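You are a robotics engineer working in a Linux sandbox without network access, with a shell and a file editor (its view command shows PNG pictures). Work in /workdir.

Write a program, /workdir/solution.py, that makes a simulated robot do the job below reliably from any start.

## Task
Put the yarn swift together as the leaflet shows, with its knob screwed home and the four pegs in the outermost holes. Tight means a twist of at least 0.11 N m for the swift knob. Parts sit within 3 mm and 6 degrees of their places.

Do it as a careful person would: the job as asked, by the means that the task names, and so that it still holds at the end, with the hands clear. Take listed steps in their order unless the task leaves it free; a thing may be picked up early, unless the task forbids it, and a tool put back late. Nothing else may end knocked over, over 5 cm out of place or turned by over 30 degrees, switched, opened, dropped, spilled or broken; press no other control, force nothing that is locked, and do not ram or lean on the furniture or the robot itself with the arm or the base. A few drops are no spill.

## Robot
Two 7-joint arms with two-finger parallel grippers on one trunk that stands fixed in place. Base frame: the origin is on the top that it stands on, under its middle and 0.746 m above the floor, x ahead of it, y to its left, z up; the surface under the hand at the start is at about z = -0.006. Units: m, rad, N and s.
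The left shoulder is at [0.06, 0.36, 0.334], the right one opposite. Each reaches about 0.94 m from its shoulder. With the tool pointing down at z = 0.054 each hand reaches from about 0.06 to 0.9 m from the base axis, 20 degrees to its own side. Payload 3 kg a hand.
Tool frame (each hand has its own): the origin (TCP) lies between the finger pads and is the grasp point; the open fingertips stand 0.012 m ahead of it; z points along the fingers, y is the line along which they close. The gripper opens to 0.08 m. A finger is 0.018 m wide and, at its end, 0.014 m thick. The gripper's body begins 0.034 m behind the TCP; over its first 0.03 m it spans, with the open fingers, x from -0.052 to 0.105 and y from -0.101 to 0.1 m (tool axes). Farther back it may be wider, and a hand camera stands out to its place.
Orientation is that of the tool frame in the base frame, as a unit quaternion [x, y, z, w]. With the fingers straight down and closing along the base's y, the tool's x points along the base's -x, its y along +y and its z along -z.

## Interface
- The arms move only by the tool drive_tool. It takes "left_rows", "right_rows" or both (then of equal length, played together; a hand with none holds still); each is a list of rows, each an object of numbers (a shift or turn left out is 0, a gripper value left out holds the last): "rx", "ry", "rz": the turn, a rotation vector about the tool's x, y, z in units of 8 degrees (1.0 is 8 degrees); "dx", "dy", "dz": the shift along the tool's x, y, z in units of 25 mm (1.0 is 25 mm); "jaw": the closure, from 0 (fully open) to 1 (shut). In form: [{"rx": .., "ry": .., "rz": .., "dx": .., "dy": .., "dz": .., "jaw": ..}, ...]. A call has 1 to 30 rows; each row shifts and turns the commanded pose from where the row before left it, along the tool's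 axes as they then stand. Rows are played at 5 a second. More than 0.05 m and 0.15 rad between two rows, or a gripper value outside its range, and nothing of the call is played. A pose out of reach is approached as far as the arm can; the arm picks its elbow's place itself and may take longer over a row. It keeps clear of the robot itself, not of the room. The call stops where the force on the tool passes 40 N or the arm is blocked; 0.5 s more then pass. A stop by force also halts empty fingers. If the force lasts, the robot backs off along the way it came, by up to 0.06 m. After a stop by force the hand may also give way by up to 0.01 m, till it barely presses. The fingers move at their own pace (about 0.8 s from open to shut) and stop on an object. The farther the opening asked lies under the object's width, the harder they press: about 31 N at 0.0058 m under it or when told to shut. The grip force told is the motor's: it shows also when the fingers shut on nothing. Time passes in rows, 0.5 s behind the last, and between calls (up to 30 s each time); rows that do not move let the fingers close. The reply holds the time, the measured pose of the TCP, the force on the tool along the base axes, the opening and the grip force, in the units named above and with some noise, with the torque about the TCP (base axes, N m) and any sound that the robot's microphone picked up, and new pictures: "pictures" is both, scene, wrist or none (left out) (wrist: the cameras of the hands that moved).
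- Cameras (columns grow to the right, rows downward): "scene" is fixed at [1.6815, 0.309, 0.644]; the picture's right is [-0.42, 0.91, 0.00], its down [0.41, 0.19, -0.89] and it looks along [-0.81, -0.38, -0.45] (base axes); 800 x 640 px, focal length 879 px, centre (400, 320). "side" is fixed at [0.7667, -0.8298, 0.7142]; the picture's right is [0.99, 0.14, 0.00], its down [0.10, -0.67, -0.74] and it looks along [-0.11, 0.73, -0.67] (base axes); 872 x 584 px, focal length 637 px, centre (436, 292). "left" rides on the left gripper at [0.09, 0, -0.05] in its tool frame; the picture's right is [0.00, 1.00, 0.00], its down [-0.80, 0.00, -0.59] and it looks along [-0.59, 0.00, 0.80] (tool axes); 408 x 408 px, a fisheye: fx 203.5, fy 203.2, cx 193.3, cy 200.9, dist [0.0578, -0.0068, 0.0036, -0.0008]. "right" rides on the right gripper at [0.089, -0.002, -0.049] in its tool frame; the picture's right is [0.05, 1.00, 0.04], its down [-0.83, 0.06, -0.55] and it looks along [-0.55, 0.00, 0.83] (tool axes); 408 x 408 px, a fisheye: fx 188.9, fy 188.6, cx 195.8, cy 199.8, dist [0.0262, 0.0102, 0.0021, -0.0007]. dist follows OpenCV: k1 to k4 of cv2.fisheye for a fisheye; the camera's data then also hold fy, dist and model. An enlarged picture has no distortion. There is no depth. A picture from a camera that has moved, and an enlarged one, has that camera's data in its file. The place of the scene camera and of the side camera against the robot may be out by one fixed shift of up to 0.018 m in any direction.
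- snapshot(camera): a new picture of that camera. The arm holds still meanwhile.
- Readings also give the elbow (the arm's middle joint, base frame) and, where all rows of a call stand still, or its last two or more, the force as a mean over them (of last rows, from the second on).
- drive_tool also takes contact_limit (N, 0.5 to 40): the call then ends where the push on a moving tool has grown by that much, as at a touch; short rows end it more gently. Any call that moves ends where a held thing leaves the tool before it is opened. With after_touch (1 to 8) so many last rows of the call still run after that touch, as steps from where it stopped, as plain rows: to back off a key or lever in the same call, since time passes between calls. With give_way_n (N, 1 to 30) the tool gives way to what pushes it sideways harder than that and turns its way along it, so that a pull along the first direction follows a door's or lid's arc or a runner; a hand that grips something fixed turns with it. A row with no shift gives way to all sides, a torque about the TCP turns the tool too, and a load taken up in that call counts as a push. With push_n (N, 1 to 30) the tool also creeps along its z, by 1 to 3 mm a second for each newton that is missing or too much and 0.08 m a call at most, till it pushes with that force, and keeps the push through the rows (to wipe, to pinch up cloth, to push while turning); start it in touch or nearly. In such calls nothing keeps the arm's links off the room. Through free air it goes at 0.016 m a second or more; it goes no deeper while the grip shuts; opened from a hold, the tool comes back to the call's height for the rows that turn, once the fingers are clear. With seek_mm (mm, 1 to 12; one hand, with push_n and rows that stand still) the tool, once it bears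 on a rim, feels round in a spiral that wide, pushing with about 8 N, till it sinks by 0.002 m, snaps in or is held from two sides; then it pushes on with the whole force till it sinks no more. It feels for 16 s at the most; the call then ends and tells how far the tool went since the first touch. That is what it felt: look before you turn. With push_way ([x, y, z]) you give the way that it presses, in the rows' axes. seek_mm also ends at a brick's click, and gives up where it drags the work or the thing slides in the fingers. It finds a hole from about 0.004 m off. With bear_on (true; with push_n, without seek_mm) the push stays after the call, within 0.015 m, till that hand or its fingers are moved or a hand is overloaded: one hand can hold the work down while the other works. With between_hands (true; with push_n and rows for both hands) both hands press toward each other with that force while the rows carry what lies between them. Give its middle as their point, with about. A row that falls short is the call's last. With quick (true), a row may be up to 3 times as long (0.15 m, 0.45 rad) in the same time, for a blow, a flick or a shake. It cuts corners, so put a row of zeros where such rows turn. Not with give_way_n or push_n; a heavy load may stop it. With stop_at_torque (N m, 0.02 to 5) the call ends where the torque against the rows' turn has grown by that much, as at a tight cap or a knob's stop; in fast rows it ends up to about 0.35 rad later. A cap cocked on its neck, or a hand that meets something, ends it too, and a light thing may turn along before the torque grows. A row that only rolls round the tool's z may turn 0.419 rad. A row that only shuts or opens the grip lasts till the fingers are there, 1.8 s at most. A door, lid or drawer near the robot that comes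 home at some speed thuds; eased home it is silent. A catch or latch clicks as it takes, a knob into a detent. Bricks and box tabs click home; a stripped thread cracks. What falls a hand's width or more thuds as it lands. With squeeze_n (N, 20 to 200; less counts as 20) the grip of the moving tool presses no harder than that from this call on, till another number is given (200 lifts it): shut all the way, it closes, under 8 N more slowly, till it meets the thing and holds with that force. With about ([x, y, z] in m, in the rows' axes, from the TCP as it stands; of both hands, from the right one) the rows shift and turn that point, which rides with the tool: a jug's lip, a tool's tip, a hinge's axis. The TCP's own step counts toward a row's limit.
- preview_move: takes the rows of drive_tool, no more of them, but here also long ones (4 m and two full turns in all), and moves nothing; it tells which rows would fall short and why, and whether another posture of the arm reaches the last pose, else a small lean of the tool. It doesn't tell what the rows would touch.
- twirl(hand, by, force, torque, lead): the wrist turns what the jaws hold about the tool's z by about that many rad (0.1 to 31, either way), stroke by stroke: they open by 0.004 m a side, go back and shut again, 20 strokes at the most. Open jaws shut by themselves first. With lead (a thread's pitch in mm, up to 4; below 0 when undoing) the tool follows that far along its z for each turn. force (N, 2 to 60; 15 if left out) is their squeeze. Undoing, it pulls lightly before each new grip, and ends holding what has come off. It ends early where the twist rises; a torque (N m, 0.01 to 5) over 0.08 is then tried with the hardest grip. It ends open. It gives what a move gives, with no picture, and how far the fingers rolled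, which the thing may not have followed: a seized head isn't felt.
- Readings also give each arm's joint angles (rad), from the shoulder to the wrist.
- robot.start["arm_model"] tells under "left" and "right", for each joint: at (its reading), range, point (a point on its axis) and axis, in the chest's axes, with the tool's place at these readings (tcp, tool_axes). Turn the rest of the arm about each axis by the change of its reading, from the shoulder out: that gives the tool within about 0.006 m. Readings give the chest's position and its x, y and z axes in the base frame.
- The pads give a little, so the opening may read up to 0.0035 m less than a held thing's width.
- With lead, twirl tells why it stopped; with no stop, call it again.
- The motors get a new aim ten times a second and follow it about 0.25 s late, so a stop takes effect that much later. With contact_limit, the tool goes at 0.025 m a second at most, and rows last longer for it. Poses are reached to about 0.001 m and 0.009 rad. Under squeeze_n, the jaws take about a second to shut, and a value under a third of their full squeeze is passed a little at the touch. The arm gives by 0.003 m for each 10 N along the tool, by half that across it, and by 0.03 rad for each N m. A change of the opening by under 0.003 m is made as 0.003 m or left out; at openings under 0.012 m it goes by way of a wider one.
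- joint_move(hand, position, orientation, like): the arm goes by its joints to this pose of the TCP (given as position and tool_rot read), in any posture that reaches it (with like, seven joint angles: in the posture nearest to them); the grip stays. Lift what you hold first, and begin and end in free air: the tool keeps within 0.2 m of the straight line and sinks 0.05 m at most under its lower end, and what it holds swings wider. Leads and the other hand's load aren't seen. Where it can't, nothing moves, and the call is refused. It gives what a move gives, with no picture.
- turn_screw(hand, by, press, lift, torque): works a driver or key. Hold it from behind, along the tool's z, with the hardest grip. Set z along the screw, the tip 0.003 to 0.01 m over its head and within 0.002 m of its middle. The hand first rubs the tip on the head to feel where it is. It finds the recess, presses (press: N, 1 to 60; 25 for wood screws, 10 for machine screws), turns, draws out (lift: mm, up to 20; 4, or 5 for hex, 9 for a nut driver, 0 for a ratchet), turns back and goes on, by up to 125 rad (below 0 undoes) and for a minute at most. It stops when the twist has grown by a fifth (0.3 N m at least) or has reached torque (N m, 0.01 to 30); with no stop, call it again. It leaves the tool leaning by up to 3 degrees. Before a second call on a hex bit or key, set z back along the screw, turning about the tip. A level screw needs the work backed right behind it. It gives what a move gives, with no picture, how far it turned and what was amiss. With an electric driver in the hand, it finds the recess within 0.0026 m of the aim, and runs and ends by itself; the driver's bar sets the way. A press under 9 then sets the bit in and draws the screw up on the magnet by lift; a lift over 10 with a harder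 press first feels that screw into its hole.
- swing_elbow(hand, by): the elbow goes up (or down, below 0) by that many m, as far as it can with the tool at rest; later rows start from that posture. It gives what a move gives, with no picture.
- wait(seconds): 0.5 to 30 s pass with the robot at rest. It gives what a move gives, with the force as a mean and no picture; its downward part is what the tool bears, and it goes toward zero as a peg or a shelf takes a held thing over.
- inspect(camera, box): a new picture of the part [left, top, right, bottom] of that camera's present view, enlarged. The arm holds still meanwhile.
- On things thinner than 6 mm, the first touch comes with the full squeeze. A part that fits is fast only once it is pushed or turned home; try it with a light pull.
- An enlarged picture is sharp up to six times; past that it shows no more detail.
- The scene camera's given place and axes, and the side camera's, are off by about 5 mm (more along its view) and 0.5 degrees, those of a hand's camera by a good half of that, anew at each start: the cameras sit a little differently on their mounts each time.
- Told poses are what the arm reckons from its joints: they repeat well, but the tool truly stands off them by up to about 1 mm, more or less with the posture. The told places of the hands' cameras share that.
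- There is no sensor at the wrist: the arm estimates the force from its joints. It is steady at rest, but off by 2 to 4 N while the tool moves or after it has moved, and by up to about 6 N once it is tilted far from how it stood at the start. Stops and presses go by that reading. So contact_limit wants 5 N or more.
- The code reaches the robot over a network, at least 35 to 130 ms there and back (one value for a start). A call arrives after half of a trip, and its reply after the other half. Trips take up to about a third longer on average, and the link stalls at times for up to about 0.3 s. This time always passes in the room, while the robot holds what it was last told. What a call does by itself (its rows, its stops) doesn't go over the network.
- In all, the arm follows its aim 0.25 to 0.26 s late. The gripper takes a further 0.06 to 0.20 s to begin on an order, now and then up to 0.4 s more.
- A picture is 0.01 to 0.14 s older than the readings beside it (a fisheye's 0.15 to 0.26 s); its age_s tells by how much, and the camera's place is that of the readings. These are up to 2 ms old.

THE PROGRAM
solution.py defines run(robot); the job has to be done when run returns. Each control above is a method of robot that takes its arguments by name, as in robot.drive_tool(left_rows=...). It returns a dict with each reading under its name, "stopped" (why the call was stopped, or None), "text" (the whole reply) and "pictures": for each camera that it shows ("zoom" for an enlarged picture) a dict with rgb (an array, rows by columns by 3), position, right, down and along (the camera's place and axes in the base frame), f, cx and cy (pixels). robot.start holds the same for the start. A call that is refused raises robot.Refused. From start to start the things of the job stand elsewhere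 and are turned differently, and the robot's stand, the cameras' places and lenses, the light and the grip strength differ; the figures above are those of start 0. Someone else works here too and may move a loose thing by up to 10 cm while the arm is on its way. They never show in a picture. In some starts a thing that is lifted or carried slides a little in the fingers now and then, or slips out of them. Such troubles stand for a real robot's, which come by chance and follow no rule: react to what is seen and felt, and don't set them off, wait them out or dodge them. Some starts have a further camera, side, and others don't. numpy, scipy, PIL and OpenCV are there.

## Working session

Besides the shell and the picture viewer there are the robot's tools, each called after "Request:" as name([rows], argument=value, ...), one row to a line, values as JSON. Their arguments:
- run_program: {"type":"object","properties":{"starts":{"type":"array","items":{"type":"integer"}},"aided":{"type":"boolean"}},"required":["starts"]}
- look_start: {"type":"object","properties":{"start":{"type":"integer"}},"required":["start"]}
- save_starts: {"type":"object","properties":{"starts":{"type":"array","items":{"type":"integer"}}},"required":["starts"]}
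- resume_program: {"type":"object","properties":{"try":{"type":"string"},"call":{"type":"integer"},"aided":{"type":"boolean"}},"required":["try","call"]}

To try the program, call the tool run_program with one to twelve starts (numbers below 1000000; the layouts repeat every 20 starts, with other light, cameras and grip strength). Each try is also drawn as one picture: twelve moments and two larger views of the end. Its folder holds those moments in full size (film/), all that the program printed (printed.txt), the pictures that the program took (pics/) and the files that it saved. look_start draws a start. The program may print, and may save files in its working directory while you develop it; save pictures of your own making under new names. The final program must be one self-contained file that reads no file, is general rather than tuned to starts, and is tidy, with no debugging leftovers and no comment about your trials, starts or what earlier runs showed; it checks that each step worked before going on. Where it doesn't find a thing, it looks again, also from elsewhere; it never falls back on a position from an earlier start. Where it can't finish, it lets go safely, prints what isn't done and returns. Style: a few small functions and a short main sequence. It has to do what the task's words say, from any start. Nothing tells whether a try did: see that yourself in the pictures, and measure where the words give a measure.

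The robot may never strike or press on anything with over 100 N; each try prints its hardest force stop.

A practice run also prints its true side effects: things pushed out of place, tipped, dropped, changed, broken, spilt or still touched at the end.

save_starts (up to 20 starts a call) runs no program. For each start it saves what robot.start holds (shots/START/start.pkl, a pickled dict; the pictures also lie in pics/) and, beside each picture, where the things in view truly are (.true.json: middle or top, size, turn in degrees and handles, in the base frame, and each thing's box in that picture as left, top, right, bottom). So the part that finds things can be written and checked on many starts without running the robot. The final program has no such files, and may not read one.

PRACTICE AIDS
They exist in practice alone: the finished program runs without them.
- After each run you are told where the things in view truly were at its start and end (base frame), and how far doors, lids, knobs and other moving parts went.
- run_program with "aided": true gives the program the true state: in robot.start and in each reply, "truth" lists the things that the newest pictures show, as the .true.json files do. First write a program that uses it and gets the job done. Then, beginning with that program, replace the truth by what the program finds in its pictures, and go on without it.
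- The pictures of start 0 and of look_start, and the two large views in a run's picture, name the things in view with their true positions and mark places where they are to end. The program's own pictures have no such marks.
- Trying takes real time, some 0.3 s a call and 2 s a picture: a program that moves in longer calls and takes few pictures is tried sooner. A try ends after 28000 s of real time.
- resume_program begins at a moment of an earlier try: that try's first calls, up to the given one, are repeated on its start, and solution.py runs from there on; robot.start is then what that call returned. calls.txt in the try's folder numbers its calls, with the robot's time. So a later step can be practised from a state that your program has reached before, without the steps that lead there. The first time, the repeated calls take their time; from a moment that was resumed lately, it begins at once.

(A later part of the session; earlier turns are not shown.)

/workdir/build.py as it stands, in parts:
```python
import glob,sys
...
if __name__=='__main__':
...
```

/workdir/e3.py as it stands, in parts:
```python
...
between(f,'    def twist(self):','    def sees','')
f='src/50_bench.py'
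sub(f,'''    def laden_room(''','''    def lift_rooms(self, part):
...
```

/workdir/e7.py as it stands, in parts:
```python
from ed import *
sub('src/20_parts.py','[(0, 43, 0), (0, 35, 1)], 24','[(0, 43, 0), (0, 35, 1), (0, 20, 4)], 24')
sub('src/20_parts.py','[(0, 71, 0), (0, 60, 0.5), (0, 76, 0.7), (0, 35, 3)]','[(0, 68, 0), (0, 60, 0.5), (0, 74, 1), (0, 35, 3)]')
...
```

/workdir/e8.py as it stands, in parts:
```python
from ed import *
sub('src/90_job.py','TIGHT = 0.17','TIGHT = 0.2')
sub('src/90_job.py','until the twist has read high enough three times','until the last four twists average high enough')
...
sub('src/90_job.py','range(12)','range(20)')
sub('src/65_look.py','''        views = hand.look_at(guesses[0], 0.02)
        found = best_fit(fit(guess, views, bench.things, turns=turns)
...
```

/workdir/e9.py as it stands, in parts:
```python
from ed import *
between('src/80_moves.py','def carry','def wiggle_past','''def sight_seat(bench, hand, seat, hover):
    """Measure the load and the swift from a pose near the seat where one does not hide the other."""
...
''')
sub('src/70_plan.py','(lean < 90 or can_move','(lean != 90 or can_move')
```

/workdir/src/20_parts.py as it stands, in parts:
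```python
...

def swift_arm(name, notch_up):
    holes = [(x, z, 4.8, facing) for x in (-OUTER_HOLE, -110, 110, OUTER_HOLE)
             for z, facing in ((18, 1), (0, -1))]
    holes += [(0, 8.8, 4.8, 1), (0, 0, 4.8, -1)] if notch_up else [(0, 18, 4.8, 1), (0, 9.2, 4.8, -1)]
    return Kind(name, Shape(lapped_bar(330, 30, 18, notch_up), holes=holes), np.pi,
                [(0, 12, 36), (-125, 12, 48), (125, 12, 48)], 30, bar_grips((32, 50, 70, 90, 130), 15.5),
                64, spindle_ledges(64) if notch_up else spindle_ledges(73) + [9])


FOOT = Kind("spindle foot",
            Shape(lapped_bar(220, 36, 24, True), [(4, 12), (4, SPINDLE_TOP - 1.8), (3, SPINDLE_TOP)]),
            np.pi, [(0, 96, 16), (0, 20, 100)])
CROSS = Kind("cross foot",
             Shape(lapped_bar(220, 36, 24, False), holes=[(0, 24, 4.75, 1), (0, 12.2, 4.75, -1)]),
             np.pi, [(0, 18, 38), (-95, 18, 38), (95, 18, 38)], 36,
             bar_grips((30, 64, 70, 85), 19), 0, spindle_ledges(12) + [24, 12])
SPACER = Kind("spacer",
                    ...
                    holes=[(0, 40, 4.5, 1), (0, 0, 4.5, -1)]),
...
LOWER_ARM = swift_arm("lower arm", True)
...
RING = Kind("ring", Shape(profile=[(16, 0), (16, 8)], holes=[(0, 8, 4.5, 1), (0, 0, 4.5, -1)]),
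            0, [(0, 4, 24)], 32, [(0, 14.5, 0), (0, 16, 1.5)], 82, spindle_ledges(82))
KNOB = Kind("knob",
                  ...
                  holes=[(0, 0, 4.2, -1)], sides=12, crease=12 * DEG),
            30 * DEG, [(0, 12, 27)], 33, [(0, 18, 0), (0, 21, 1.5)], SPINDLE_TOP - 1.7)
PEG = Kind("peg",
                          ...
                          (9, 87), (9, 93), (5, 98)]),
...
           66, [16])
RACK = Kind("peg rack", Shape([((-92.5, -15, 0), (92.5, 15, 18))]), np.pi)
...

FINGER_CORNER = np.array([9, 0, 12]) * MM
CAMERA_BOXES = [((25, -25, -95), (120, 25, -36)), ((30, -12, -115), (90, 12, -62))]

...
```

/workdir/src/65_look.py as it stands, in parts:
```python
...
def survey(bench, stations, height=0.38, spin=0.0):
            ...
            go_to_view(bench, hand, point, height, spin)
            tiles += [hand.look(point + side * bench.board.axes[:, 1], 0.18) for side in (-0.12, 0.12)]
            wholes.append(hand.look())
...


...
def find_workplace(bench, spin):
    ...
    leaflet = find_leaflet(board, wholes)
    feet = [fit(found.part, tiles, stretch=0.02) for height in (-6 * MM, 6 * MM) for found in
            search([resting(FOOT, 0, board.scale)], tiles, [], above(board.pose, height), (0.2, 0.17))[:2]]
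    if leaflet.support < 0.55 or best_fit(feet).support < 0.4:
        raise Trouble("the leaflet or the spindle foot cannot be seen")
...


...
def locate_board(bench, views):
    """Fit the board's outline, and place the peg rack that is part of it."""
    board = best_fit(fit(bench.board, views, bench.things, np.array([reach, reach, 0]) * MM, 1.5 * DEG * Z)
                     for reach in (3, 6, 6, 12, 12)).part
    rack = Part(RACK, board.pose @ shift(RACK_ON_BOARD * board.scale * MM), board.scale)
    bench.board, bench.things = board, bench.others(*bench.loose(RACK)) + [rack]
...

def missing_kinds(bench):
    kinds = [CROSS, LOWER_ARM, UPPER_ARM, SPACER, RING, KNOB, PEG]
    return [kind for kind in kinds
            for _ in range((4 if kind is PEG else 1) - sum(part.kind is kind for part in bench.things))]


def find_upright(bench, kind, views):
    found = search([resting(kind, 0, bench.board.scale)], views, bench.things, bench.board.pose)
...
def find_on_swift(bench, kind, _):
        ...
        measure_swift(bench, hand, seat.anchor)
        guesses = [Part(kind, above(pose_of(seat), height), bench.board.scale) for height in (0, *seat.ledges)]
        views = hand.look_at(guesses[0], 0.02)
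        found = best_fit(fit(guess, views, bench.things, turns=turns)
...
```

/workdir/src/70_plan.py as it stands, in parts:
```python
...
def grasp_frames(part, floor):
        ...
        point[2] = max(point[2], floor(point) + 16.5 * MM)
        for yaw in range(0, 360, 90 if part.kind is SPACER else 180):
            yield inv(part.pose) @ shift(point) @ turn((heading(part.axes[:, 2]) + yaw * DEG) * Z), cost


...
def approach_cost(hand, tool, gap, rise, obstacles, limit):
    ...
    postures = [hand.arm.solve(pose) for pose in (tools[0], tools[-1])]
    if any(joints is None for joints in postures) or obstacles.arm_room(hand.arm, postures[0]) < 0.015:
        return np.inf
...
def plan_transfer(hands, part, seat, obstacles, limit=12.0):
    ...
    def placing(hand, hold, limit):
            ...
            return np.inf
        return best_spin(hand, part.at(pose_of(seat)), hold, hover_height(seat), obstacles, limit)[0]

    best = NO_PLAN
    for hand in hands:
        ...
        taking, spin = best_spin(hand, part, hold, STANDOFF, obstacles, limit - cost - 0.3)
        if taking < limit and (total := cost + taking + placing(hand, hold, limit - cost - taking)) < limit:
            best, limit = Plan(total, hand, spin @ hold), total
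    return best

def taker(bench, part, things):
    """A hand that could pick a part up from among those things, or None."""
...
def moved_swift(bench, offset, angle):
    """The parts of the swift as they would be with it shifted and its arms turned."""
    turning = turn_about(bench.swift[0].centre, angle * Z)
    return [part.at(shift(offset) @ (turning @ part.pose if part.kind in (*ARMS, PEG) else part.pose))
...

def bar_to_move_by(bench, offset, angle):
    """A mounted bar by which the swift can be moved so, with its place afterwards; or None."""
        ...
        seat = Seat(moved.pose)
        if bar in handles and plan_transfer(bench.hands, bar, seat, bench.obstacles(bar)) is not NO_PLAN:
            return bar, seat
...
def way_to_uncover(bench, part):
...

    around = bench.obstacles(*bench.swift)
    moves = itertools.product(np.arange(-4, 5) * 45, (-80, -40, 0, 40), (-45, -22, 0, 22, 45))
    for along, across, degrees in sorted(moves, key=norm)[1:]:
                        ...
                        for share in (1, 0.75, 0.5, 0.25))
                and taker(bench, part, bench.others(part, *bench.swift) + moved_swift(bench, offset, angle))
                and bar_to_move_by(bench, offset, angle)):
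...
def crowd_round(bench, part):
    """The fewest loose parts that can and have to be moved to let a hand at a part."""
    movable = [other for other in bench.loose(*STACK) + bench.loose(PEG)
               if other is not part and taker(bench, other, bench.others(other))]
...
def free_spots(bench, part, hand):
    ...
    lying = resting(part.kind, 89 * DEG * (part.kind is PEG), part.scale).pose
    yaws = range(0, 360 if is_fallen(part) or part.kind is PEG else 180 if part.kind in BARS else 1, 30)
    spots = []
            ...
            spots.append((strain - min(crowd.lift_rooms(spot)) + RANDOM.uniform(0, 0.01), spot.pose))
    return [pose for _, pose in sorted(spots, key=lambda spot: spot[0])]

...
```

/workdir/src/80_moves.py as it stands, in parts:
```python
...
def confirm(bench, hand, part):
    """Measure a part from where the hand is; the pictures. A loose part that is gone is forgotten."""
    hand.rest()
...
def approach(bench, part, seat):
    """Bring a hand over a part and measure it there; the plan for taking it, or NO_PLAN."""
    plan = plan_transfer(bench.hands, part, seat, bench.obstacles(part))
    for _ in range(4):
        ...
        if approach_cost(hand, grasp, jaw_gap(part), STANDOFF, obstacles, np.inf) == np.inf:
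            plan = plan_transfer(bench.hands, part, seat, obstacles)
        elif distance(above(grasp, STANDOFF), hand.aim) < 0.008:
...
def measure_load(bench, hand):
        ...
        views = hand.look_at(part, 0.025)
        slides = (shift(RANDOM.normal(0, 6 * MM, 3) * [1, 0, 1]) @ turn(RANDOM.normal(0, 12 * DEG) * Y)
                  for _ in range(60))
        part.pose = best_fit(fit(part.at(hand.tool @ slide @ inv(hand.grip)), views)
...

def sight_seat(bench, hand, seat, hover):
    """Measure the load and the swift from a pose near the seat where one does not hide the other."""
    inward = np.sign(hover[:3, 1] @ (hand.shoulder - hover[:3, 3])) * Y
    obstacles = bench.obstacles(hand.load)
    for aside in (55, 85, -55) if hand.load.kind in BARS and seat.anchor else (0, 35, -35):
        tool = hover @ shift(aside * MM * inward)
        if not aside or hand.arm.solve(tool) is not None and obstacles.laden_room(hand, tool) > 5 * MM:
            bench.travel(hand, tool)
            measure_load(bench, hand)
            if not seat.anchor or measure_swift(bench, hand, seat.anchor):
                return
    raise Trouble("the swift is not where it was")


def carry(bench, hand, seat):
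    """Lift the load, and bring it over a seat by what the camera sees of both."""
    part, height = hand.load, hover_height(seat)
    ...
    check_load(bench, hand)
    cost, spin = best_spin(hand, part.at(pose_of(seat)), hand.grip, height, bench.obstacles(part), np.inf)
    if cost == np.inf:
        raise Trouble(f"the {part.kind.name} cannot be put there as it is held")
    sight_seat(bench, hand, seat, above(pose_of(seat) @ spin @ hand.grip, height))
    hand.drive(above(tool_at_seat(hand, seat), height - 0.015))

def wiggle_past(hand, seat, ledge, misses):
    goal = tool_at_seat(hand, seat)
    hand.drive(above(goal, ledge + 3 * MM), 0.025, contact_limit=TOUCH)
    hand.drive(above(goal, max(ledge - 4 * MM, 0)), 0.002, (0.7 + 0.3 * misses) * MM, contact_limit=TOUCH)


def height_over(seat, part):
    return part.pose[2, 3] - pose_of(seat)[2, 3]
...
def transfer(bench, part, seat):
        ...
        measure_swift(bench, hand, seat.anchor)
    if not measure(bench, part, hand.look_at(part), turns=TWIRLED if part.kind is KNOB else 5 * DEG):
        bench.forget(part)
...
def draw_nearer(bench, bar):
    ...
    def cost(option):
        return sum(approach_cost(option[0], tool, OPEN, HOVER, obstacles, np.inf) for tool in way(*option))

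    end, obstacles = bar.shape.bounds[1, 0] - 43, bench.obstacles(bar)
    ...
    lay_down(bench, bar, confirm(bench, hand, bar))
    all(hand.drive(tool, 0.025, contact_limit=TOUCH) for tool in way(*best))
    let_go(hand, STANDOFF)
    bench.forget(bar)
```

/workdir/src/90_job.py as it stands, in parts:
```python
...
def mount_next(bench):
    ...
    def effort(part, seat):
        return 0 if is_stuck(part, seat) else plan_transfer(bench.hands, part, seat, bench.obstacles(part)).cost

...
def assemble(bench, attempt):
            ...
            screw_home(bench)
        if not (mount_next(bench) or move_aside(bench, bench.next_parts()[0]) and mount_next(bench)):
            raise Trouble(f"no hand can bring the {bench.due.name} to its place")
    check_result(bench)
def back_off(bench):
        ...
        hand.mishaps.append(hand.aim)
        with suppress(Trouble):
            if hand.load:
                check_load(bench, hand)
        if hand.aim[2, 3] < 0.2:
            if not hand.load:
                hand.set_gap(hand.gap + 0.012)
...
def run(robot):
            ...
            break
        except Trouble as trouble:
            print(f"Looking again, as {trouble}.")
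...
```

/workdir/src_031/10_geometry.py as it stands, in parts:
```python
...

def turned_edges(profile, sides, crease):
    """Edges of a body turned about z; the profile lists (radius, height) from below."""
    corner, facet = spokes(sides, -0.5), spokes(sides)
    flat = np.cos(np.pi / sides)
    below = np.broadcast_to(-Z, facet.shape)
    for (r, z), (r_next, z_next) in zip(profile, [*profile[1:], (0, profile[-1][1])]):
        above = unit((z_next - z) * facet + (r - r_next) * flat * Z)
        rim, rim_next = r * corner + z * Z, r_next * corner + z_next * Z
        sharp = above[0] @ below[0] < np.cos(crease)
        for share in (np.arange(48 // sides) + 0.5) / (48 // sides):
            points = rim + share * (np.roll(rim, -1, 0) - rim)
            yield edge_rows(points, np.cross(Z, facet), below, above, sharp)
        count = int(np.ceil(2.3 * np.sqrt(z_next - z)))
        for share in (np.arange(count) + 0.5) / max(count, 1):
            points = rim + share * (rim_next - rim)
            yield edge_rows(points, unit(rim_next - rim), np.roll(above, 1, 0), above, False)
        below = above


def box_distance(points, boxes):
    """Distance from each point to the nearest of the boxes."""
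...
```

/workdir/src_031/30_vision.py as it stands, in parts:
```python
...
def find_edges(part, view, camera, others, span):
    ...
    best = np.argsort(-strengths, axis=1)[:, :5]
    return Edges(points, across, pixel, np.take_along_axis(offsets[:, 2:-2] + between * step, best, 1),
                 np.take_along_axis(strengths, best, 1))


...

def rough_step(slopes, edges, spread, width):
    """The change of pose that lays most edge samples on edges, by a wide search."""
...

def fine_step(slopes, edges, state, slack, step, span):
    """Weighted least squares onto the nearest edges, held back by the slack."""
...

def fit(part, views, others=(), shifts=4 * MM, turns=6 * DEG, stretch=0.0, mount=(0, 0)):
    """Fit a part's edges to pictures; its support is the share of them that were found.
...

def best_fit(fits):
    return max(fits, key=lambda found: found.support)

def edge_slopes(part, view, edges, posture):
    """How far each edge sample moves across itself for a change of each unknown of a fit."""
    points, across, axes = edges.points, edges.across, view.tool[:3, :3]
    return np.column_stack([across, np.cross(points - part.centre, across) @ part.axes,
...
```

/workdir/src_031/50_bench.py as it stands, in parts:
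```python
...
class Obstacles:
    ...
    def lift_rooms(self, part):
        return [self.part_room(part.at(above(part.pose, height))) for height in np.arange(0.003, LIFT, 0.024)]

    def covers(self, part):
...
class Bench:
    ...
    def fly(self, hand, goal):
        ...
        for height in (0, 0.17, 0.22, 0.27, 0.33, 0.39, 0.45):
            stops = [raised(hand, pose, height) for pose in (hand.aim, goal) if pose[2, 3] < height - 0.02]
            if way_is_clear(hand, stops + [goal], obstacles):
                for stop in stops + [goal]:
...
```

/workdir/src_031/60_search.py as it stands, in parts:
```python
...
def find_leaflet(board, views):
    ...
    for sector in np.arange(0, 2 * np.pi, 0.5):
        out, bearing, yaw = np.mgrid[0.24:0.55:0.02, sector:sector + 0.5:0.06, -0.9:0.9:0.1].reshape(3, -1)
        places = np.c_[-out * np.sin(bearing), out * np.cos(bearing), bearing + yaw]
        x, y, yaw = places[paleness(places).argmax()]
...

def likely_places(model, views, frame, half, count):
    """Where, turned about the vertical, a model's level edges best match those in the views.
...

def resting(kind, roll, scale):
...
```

```bash
cd /workdir && cat > e11.py <<'EOF'
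from ed import *
f='src/10_geometry.py'
between(f,'def turned_edges','def box_distance','''def turned_edges(profile, sides, crease):
    """Edges of a body turned about z; the profile lists (radius, height) from below."""
    corner, facet = spokes(sides, -0.5), spokes(sides)
    flat = np.cos(np.pi / sides)
    under = np.broadcast_to(-Z, facet.shape)
    for (r, z), (r_next, z_next) in zip(profile, [*profile[1:], (0, profile[-1][1])]):
        over = unit((z_next - z) * facet + (r - r_next) * flat * Z)
        rim, rim_next = r * corner + z * Z, r_next * corner + z_next * Z
        sharp = over[0] @ under[0] < np.cos(crease)
        for share in (np.arange(48 // sides) + 0.5) / (48 // sides):
            points = rim + share * (np.roll(rim, -1, 0) - rim)
            yield edge_rows(points, np.cross(Z, facet), under, over, sharp)
        count = int(np.ceil(2.3 * np.sqrt(z_next - z)))
        for share in (np.arange(count) + 0.5) / max(count, 1):
            points = rim + share * (rim_next - rim)
            yield edge_rows(points, unit(rim_next - rim), np.roll(over, 1, 0), over, False)
        under = over


''')
f='src/20_parts.py'
sub(f,'FINGER_CORNER = np.array([9, 0, 12]) * MM\n','')
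between(f,'def swift_arm','CROSS = ','''def swift_arm(name, notch_up):
    spans = [(x, 0, 18) for x in (-OUTER_HOLE, -110, 110, OUTER_HOLE)]
    spans.append((0, 0, 8.8) if notch_up else (0, 9.2, 18))
    holes = [(x, z, 4.8, facing) for x, low, high in spans for z, facing in ((high, 1), (low, -1))]
    return Kind(name, Shape(lapped_bar(330, 30, 18, notch_up), holes=holes), np.pi,
                marks=[(0, 12, 36), (-125, 12, 48), (125, 12, 48)],
                width=30, grips=bar_grips((32, 50, 70, 90, 130), 15.5),
                seat=64, ledges=spindle_ledges(64) if notch_up else spindle_ledges(73) + [9])


FOOT = Kind("spindle foot",
            Shape(lapped_bar(220, 36, 24, True),
                  profile=[(4, 12), (4, SPINDLE_TOP - 1.8), (3, SPINDLE_TOP)]),
            period=np.pi, marks=[(0, 96, 16), (0, 20, 100)])
''')
sub(f,'''             np.pi, [(0, 18, 38), (-95, 18, 38), (95, 18, 38)], 36,
             bar_grips((30, 64, 70, 85), 19), 0, spindle_ledges(12) + [24, 12])''','''             period=np.pi, marks=[(0, 18, 38), (-95, 18, 38), (95, 18, 38)],
             width=36, grips=bar_grips((30, 64, 70, 85), 19),
             seat=0, ledges=spindle_ledges(12) + [24, 12])''')
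sub(f,'''              0, [(0, 22, 32)], 40, [(0, 43, 0), (0, 35, 1), (0, 20, 4)], 24, spindle_ledges(24))''','''              period=0, marks=[(0, 22, 32)], width=40, grips=[(0, 43, 0), (0, 35, 1), (0, 20, 4)],
              seat=24, ledges=spindle_ledges(24))''')
sub(f,'''            0, [(0, 4, 24)], 32, [(0, 14.5, 0), (0, 16, 1.5)], 82, spindle_ledges(82))''','''            period=0, marks=[(0, 4, 24)], width=32, grips=[(0, 14.5, 0), (0, 16, 1.5)],
            seat=82, ledges=spindle_ledges(82))''')
sub(f,'''            30 * DEG, [(0, 12, 27)], 33, [(0, 18, 0), (0, 21, 1.5)], SPINDLE_TOP - 1.7)''','''            period=30 * DEG, marks=[(0, 12, 27)], width=33, grips=[(0, 18, 0), (0, 21, 1.5)],
            seat=SPINDLE_TOP - 1.7)''')
sub(f,'''           0, [(0, 52, 56), (0, 14, 22)], 14, [(0, 68, 0), (0, 60, 0.5), (0, 74, 1), (0, 35, 3)],
           66, [16])''','''           period=0, marks=[(0, 52, 56), (0, 14, 22)],
           width=14, grips=[(0, 68, 0), (0, 60, 0.5), (0, 74, 1), (0, 35, 3)], seat=66, ledges=[16])''')
f='src/30_vision.py'
sub(f,'''    return Edges(points, across, pixel, np.take_along_axis(offsets[:, 2:-2] + between * step, best, 1),
''','''    return Edges(points, across, pixel,
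                 np.take_along_axis(offsets[:, 2:-2] + between * step, best, 1),
''')
between(f,'def fit(part','def best_fit','''def postures_of(views):
    """A row for each view that marks the posture of the arm in which it was taken."""
    firsts = [next(i for i, other in enumerate(views) if abs(other.tool - view.tool).max() < 0.004)
              for view in views]
    return np.equal.outer(firsts, np.unique(firsts)).astype(float)


def gather_edges(part, views, others, correction, drifts, span):
    """The edges near a part's outline in all views, and how they move with the unknowns."""
    slopes, found = [], []
    for view, posture in zip(views, postures_of(views)):
        camera = shift(posture @ drifts) @ view.tool @ correction @ view.mount
        if edges := find_edges(part, view, camera, others, span):
            found.append(edges)
            slopes.append(edge_slopes(part, view, edges, posture))
    return (np.vstack(slopes), Edges(*map(np.vstack, zip(*found)))) if found else (None, None)


def fit(part, views, others=(), shifts=4 * MM, turns=6 * DEG, stretch=0.0, mount=(0, 0)):
    """Fit a part's edges to pictures; its support is the share of them that were found.

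    The part may shift, turn and stretch, and the camera's mount shift and turn, by about the
    amounts given. Each posture of the arm is allowed a small drift of its own.
    """
    views = [view for view in views if project(view.picture, view.camera, part.cloud)[1].any()]
    postures = postures_of(views).shape[1]
    slack = 1e-9 + np.r_[shifts * np.ones(3), turns * np.array([1, 1, part.kind.period > 0]),
                         stretch, np.repeat(mount, 3), [0.3 * MM * (postures > 1)] * 3 * postures]
    state, span = np.zeros(len(slack)), 2.5 * max(np.max(shifts), mount[0])
    while True:
        pose = shift(state[:3]) @ turn_about(part.centre, part.axes @ state[3:6]) @ part.pose
        moved = Part(part.kind, pose, part.scale * (1 + state[6]))
        correction, drifts = shift(state[7:10]) @ turn(state[10:13]), state[13:].reshape(-1, 3)
        slopes, edges = gather_edges(moved, views, others, correction, drifts, span)
        if not edges:
            return Fit(part, 0.0, np.eye(4))
        if span < max(0.5 * MM, 2 * np.median(edges.pixel)):
            met = (abs(edges.offsets) < 0.9 * edges.pixel + 0.15 * MM) & (edges.strengths > 0.2)
            return Fit(moved, met.any(1).sum() / (len(met) + 5), correction)
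        step = rough_step(slopes, edges, slack, span) if span > 3 * MM else np.zeros(len(slack))
        state = state + fine_step(slopes, edges, state, slack, step, span)
        span *= 0.6


''')
between(f,'def rough_step','def fine_step','''def rough_step(slopes, edges, slack, span):
    """The change of pose that lays most edge samples on edges, by a wide search."""
    some = slice(None, None, len(slopes) // 250 + 1)
    offsets, strengths = (values[some].T[..., None].astype(np.float32)
                          for values in (edges.offsets, edges.strengths))

    def score(trials):
        miss = (offsets - (slopes[some] @ trials.T).astype(np.float32)) / np.float32(span / 6)
        return (strengths / (1 + miss * miss)).max(0).sum(0)

    return best_of_scatter(score, np.minimum(slack, 0.25 * span / (slopes.std(0) + 1e-9)))


''')
sub(f,'trials','samples',0)
s=open(f).read(); i=s.index('\n\ndef edge_slopes'); tail=s[i+2:]; s=s[:i]
s=s.replace('def postures_of',tail+'\n\ndef postures_of'); open(f,'w').write(s)
f='src/50_bench.py'
sub(f,'''        return [self.part_room(part.at(above(part.pose, height))) for height in np.arange(0.003, LIFT, 0.024)]''','''        return [self.part_room(part.at(above(part.pose, height)))
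                for height in np.arange(0.003, LIFT, 0.024)]''')
sub(f,'''            stops = [raised(hand, pose, height) for pose in (hand.aim, goal) if pose[2, 3] < height - 0.02]''','''            stops = [raised(hand, pose, height)
                     for pose in (hand.aim, goal) if pose[2, 3] < height - 0.02]''')
f='src/60_search.py'
sub(f,'''        out, bearing, yaw = np.mgrid[0.24:0.55:0.02, sector:sector + 0.5:0.06, -0.9:0.9:0.1].reshape(3, -1)
''','''        grid = np.mgrid[0.24:0.55:0.02, sector:sector + 0.5:0.06, -0.9:0.9:0.1]
        out, bearing, yaw = grid.reshape(3, -1)
''')
between(f,'def likely_places','def resting','''def level_edges(model):
    """Points and directions of the nearly level edges that a model shows from above."""
    seen = model.outline(100 * Z)
    tangents = model.shape.tangents[seen] @ model.axes.T
    level = abs(tangents[:, 2]) < 0.4
    return model.point(model.shape.points[seen[level]]), tangents[level]


def match_maps(model, views, grid, cell, yaws):
    """For each yaw, how well the model's level edges match the views at each place of a grid."""
    points, tangents = level_edges(model)
    size = [fft.next_fast_len(n) for n in grid.shape[:2]]
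    layer = np.round((points[:, 2] - np.median(points[:, 2])) / 0.025)
    layers = [layer == number for number in np.unique(layer)]
    spectra = [fft.fft2(edge_field(views, grid + np.median(points[among, 2]) * Z), size)
               for among in layers]
    for yaw in yaws:
        spin, total = turn(yaw * Z), 0
        cells = np.round(apply(spin, points)[:, :2] / cell).astype(int) % size
        directions = (apply(spin, tangents) @ [1, 1j, 0]) ** 2
        for among, spectrum in zip(layers, spectra):
            template = np.zeros(size, np.complex64)
            template[tuple(cells[among].T)] = directions[among]
            total = total + spectrum * fft.fft2(template).conj()
        yield fft.ifft2(total).real


def likely_places(model, views, frame, half, count):
    """Where, turned about the vertical, a model best matches the views.

    The model is posed relative to the frame; so many copies are given in the base frame.
    """
    cell = max(1.8, model.shape.size / 110) * MM
    period = model.kind.period + 1e-6 if abs(model.pose[2, 2]) > 0.99 else 2 * np.pi
    yaws = np.arange(0, period, 3 * cell / MM / model.shape.size)
    best, best_yaw = -np.inf, 0.0
    for yaw, score in zip(yaws, match_maps(model, views, level_grid(frame, half, cell), cell, yaws)):
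        best, best_yaw = np.maximum(best, score), np.where(score > best, yaw, best_yaw)
    peaks = np.argwhere(best == ndimage.maximum_filter(best, 9))
    peaks = peaks[np.argsort(-best[tuple(peaks.T)])[:count]]
    places = (shift([*(peak * cell - half), 0]) @ turn(best_yaw[tuple(peak)] * Z) for peak in peaks)
    return [model.at(frame @ place @ model.pose) for place in places]


''')
sub(f,'''    best, best_yaw = -np.inf, 0.0
    for yaw, score in zip(yaws, match_maps(model, views, level_grid(frame, half, cell), cell, yaws)):''','''    grid, best, best_yaw = level_grid(frame, half, cell), -np.inf, 0.0
    for yaw, score in zip(yaws, match_maps(model, views, grid, cell, yaws)):''')
f='src/65_look.py'
sub(f,'''            tiles += [hand.look(point + side * bench.board.axes[:, 1], 0.18) for side in (-0.12, 0.12)]''','''            tiles += [hand.look(point + across * bench.board.axes[:, 1], 0.18)
                      for across in (-0.12, 0.12)]''')
between(f,'    feet = [fit(found.part','    if leaflet.support','''    models = [resting(FOOT, 0, board.scale)]
    feet = [fit(found.part, tiles, stretch=0.02) for height in (-6 * MM, 6 * MM)
            for found in search(models, tiles, [], above(board.pose, height), (0.2, 0.17))[:2]]
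''')
between(f,'    board = best_fit(fit(bench.board','    rack = Part','''    board = best_fit(fit(bench.board, views, bench.things, reach * MM * (X + Y), 1.5 * DEG * Z)
                     for reach in (3, 6, 6, 12, 12)).part
''')
between(f,'def missing_kinds','def find_upright','''def missing_kinds(bench):
    kinds = [CROSS, LOWER_ARM, UPPER_ARM, SPACER, RING, KNOB, PEG]
    known = [part.kind for part in bench.things]
    return [kind for kind in kinds for _ in range((4 if kind is PEG else 1) - known.count(kind))]


''')
sub(f,'''        guesses = [Part(kind, above(pose_of(seat), height), bench.board.scale) for height in (0, *seat.ledges)]''','''        guesses = [Part(kind, above(pose_of(seat), height), bench.board.scale)
                   for height in (0, *seat.ledges)]''')
f='src/70_plan.py'
sub(f,'''        for yaw in range(0, 360, 90 if part.kind is SPACER else 180):
            yield inv(part.pose) @ shift(point) @ turn((heading(part.axes[:, 2]) + yaw * DEG) * Z), cost
''','''        along = inv(part.pose) @ shift(point) @ turn(heading(part.axes[:, 2]) * Z)
        for yaw in range(0, 360, 90 if part.kind is SPACER else 180):
            yield along @ turn(yaw * DEG * Z), cost
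''')
sub(f,'''    if any(joints is None for joints in postures) or obstacles.arm_room(hand.arm, postures[0]) < 0.015:''','''    if (any(joints is None for joints in postures)
            or obstacles.arm_room(hand.arm, postures[0]) < 0.015):''')
sub(f,'''        return best_spin(hand, part.at(pose_of(seat)), hold, hover_height(seat), obstacles, limit)[0]

    best = NO_PLAN''','''        return best_spin(hand, seated, hold, hover_height(seat), obstacles, limit)[0]

    best, seated = NO_PLAN, part.at(pose_of(seat))''')
sub(f,'''        if taking < limit and (total := cost + taking + placing(hand, hold, limit - cost - taking)) < limit:
''','''        cost += taking
        if cost < limit and (total := cost + placing(hand, hold, limit - cost)) < limit:
''')
sub(f,'''def taker(bench''','''def best_plan(bench, part, seat):
    return plan_transfer(bench.hands, part, seat, bench.obstacles(part))


def taker(bench''')
between(f,'    turning = turn_about(bench.swift[0]','def bar_to_move_by','''    turning = shift(offset) @ turn_about(bench.swift[0].centre, angle * Z)
    return [part.at((turning if part.kind in (*ARMS, PEG) else shift(offset)) @ part.pose)
            for part in bench.swift]


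''')
sub(f,'plan_transfer(bench.hands, bar, seat, bench.obstacles(bar))','best_plan(bench, bar, seat)')
sub(f,'''    around = bench.obstacles(*bench.swift)
''','''    around, rest = bench.obstacles(*bench.swift), bench.others(part, *bench.swift)
''')
sub(f,'bench.others(part, *bench.swift) + moved_swift','rest + moved_swift')
sub(f,'bench.loose(*STACK) + bench.loose(PEG)','bench.loose(*STACK) + bench.loose(PEG)')
between(f,'    yaws = range(0, 360 if is_fallen','    return [pose for _, pose in sorted(spots','''    period = 360 if is_fallen(part) or part.kind is PEG else 180 if part.kind in BARS else 30
    spots = []
    for along, across, yaw in np.mgrid[-320:321:40, -112:113:28, 0:period:30].reshape(3, -1).T:
        place = shift((along * X + across * Y) * MM) @ turn(yaw * DEG * Z)
        spot = part.at(bench.board.pose @ place @ lying)
        room = crowd.part_room(spot.at(above(spot.pose, 3 * MM)))
        if room > 0.015 and np.mean(crowd.floor(spot.cloud) < bench.board.pose[2, 3] - MM) < 0.2:
            strain = (norm((spot.centre - hand.shoulder)[:2]) - 0.52) ** 2 + RANDOM.uniform(0, 0.01)
            spots.append((strain - min(crowd.lift_rooms(spot)), spot.pose))
''')
f='src/80_moves.py'
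sub(f,'"""Measure a part from where the hand is; the pictures. A loose part that is gone is forgotten."""','"""Measure a part from where the hand is, and return the pictures; forget it if it is gone."""')
sub(f,'plan = plan_transfer(bench.hands, part, seat, bench.obstacles(part))','plan = best_plan(bench, part, seat)')
sub(f,'plan = plan_transfer(bench.hands, part, seat, obstacles)','plan = best_plan(bench, part, seat)')
sub(f,'''        slides = (shift(RANDOM.normal(0, 6 * MM, 3) * [1, 0, 1]) @ turn(RANDOM.normal(0, 12 * DEG) * Y)
                  for _ in range(60))''','''        slides = (shift(6 * MM * (x * X + z * Z)) @ turn(12 * DEG * pitch * Y)
                  for x, z, pitch in RANDOM.normal(size=(60, 3)))''')
between(f,'def sight_seat','def carry','''def sight_seat(bench, hand, seat, hover):
    """Measure the load and the swift from a pose where the one does not hide the other."""
    inward = np.sign(hover[:3, 1] @ (hand.shoulder - hover[:3, 3])) * Y
    obstacles = bench.obstacles(hand.load)
    for aside in (55, 85, -55) if hand.load.kind in BARS and seat.anchor else (0, 35, -35):
        tool = hover @ shift(aside * MM * inward)
        if aside and (hand.arm.solve(tool) is None or obstacles.laden_room(hand, tool) < 5 * MM):
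            continue
        bench.travel(hand, tool)
        measure_load(bench, hand)
        if not seat.anchor or measure_swift(bench, hand, seat.anchor):
            return
    raise Trouble("the swift is not where it was")


''')
sub(f,'''    cost, spin = best_spin(hand, part.at(pose_of(seat)), hand.grip, height, bench.obstacles(part), np.inf)
''','''    seated = part.at(pose_of(seat))
    cost, spin = best_spin(hand, seated, hand.grip, height, bench.obstacles(part), np.inf)
''')
sub(f,'above(pose_of(seat) @ spin @ hand.grip, height)','above(seated.pose @ spin @ hand.grip, height)')
between(f,'def wiggle_past','def height_over','''def wiggle_past(hand, seat, ledge, misses):
    goal, wiggle = tool_at_seat(hand, seat), (0.7 + 0.3 * misses) * MM
    hand.drive(above(goal, ledge + 3 * MM), 0.025, contact_limit=TOUCH)
    hand.drive(above(goal, max(ledge - 4 * MM, 0)), 0.002, wiggle, contact_limit=TOUCH)


''')
sub(f,'''    if not measure(bench, part, hand.look_at(part), turns=TWIRLED if part.kind is KNOB else 5 * DEG):''','''    turns = TWIRLED if part.kind is KNOB else 5 * DEG
    if not measure(bench, part, hand.look_at(part), turns=turns):''')
sub(f,'''        return sum(approach_cost(option[0], tool, OPEN, HOVER, obstacles, np.inf) for tool in way(*option))''','''        return sum(approach_cost(option[0], tool, OPEN, HOVER, obstacles, np.inf)
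                   for tool in way(*option))''')
sub(f,'''    all(hand.drive(tool, 0.025, contact_limit=TOUCH) for tool in way(*best))
''','''    hooked, pulled = way(*best)
    if hand.drive(hooked, 0.025, contact_limit=TOUCH):
        hand.drive(pulled, 0.025, contact_limit=TOUCH)
''')
f='src/90_job.py'
sub(f,'plan_transfer(bench.hands, part, seat, bench.obstacles(part)).cost','best_plan(bench, part, seat).cost')
sub(f,'''        if not (mount_next(bench) or move_aside(bench, bench.next_parts()[0]) and mount_next(bench)):
''','''        if mount_next(bench):
            continue
        if not (move_aside(bench, bench.next_parts()[0]) and mount_next(bench)):
''')
sub(f,'except Trouble as trouble','except (Trouble, robot.Refused) as trouble')
sub(f,'''        with suppress(Trouble):
            if hand.load:
                put_back(bench, hand)
        with suppress(Trouble):
''','''        with suppress(Trouble, bench.robot.Refused):
            if hand.load:
                put_back(bench, hand)
        with suppress(Trouble):
''')
EOF
python e11.py && python build.py && awk 'length>100{print FILENAME":"FNR": "$0}' src/*.py; cat > t24.py <<'EOF'
from pv import *
L,V,files,view=load('038_start146')
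for e in L[::4]:
    p=Part(ALL[e['kind']],e['before'],e['scale']); o=[Part(ALL[n],q,s) for n,q,s in e['others']]
    f=best_fit(fit(p,[view(i) for i in e['views']],o,*(e['args'] or (3*MM,5*DEG))) for _ in range(3))
    print(e['kind'],round(e['support'],2),round(f.support,2),round(distance(f.part.pose,e['after'])/MM,2))
print(fit(p,[]).support)
e=L[0]; o=[Part(ALL[n],q,s) for n,q,s in e['others']]
tiles=[view(i) for i in range(len(V)) if V[i][1][2,3]>0.37 and 'model' not in V[i][0]][10:24]
for k in (CROSS,RING,PEG):
    r=search([resting(k,0,o[-1].scale)],tiles,[],shift([0.658,-0.185,0])@turn(50*DEG*Z)); print(round(r[0].support,2),show(r[0].part))
EOF
python t24.py; python t12.py 17 | cut -c1-300
```

```text
1916 lines
knob 0.9 0.88 0.01
cross foot 0.97 0.97 0.02
cross foot 0.95 0.95 0.0
cross foot 0.96 0.96 0.0
spacer 0.18 0.16 0.91
spindle foot 0.92 0.92 0.13
spindle foot 0.76 0.76 0.0
lower arm 0.9 0.9 0.03
lower arm 0.96 0.96 0.02
0.0
0.85 cross foot pos [ 426.9 -228.1   -1. ] tilt [ 0.5 -1.5] yaw -145.6 sc 0.9730
0.85 ring pos [ 421.7 -426.5   -0.7] tilt [-1.2 -0.4] yaw 50.0 sc 0.9730
0.73 peg pos [782.8 136.5  -2. ] tilt [-0. -0.] yaw 50.0 sc 0.9730
17 >UP r2.8 x65|>KN r1.8 p40|cr r4.9 x79|sp r2.3|lo l2.1 x65|up l2.2 x30|ri l3.1|kn r1.4|pe l1.3|pe r1.4|pe l1.4 p15|pe l0.9 33
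```

```bash
cd /workdir && cp -r src src_040 && python build.py tail_log.py tail_dev.py
```

```text
1995 lines
```

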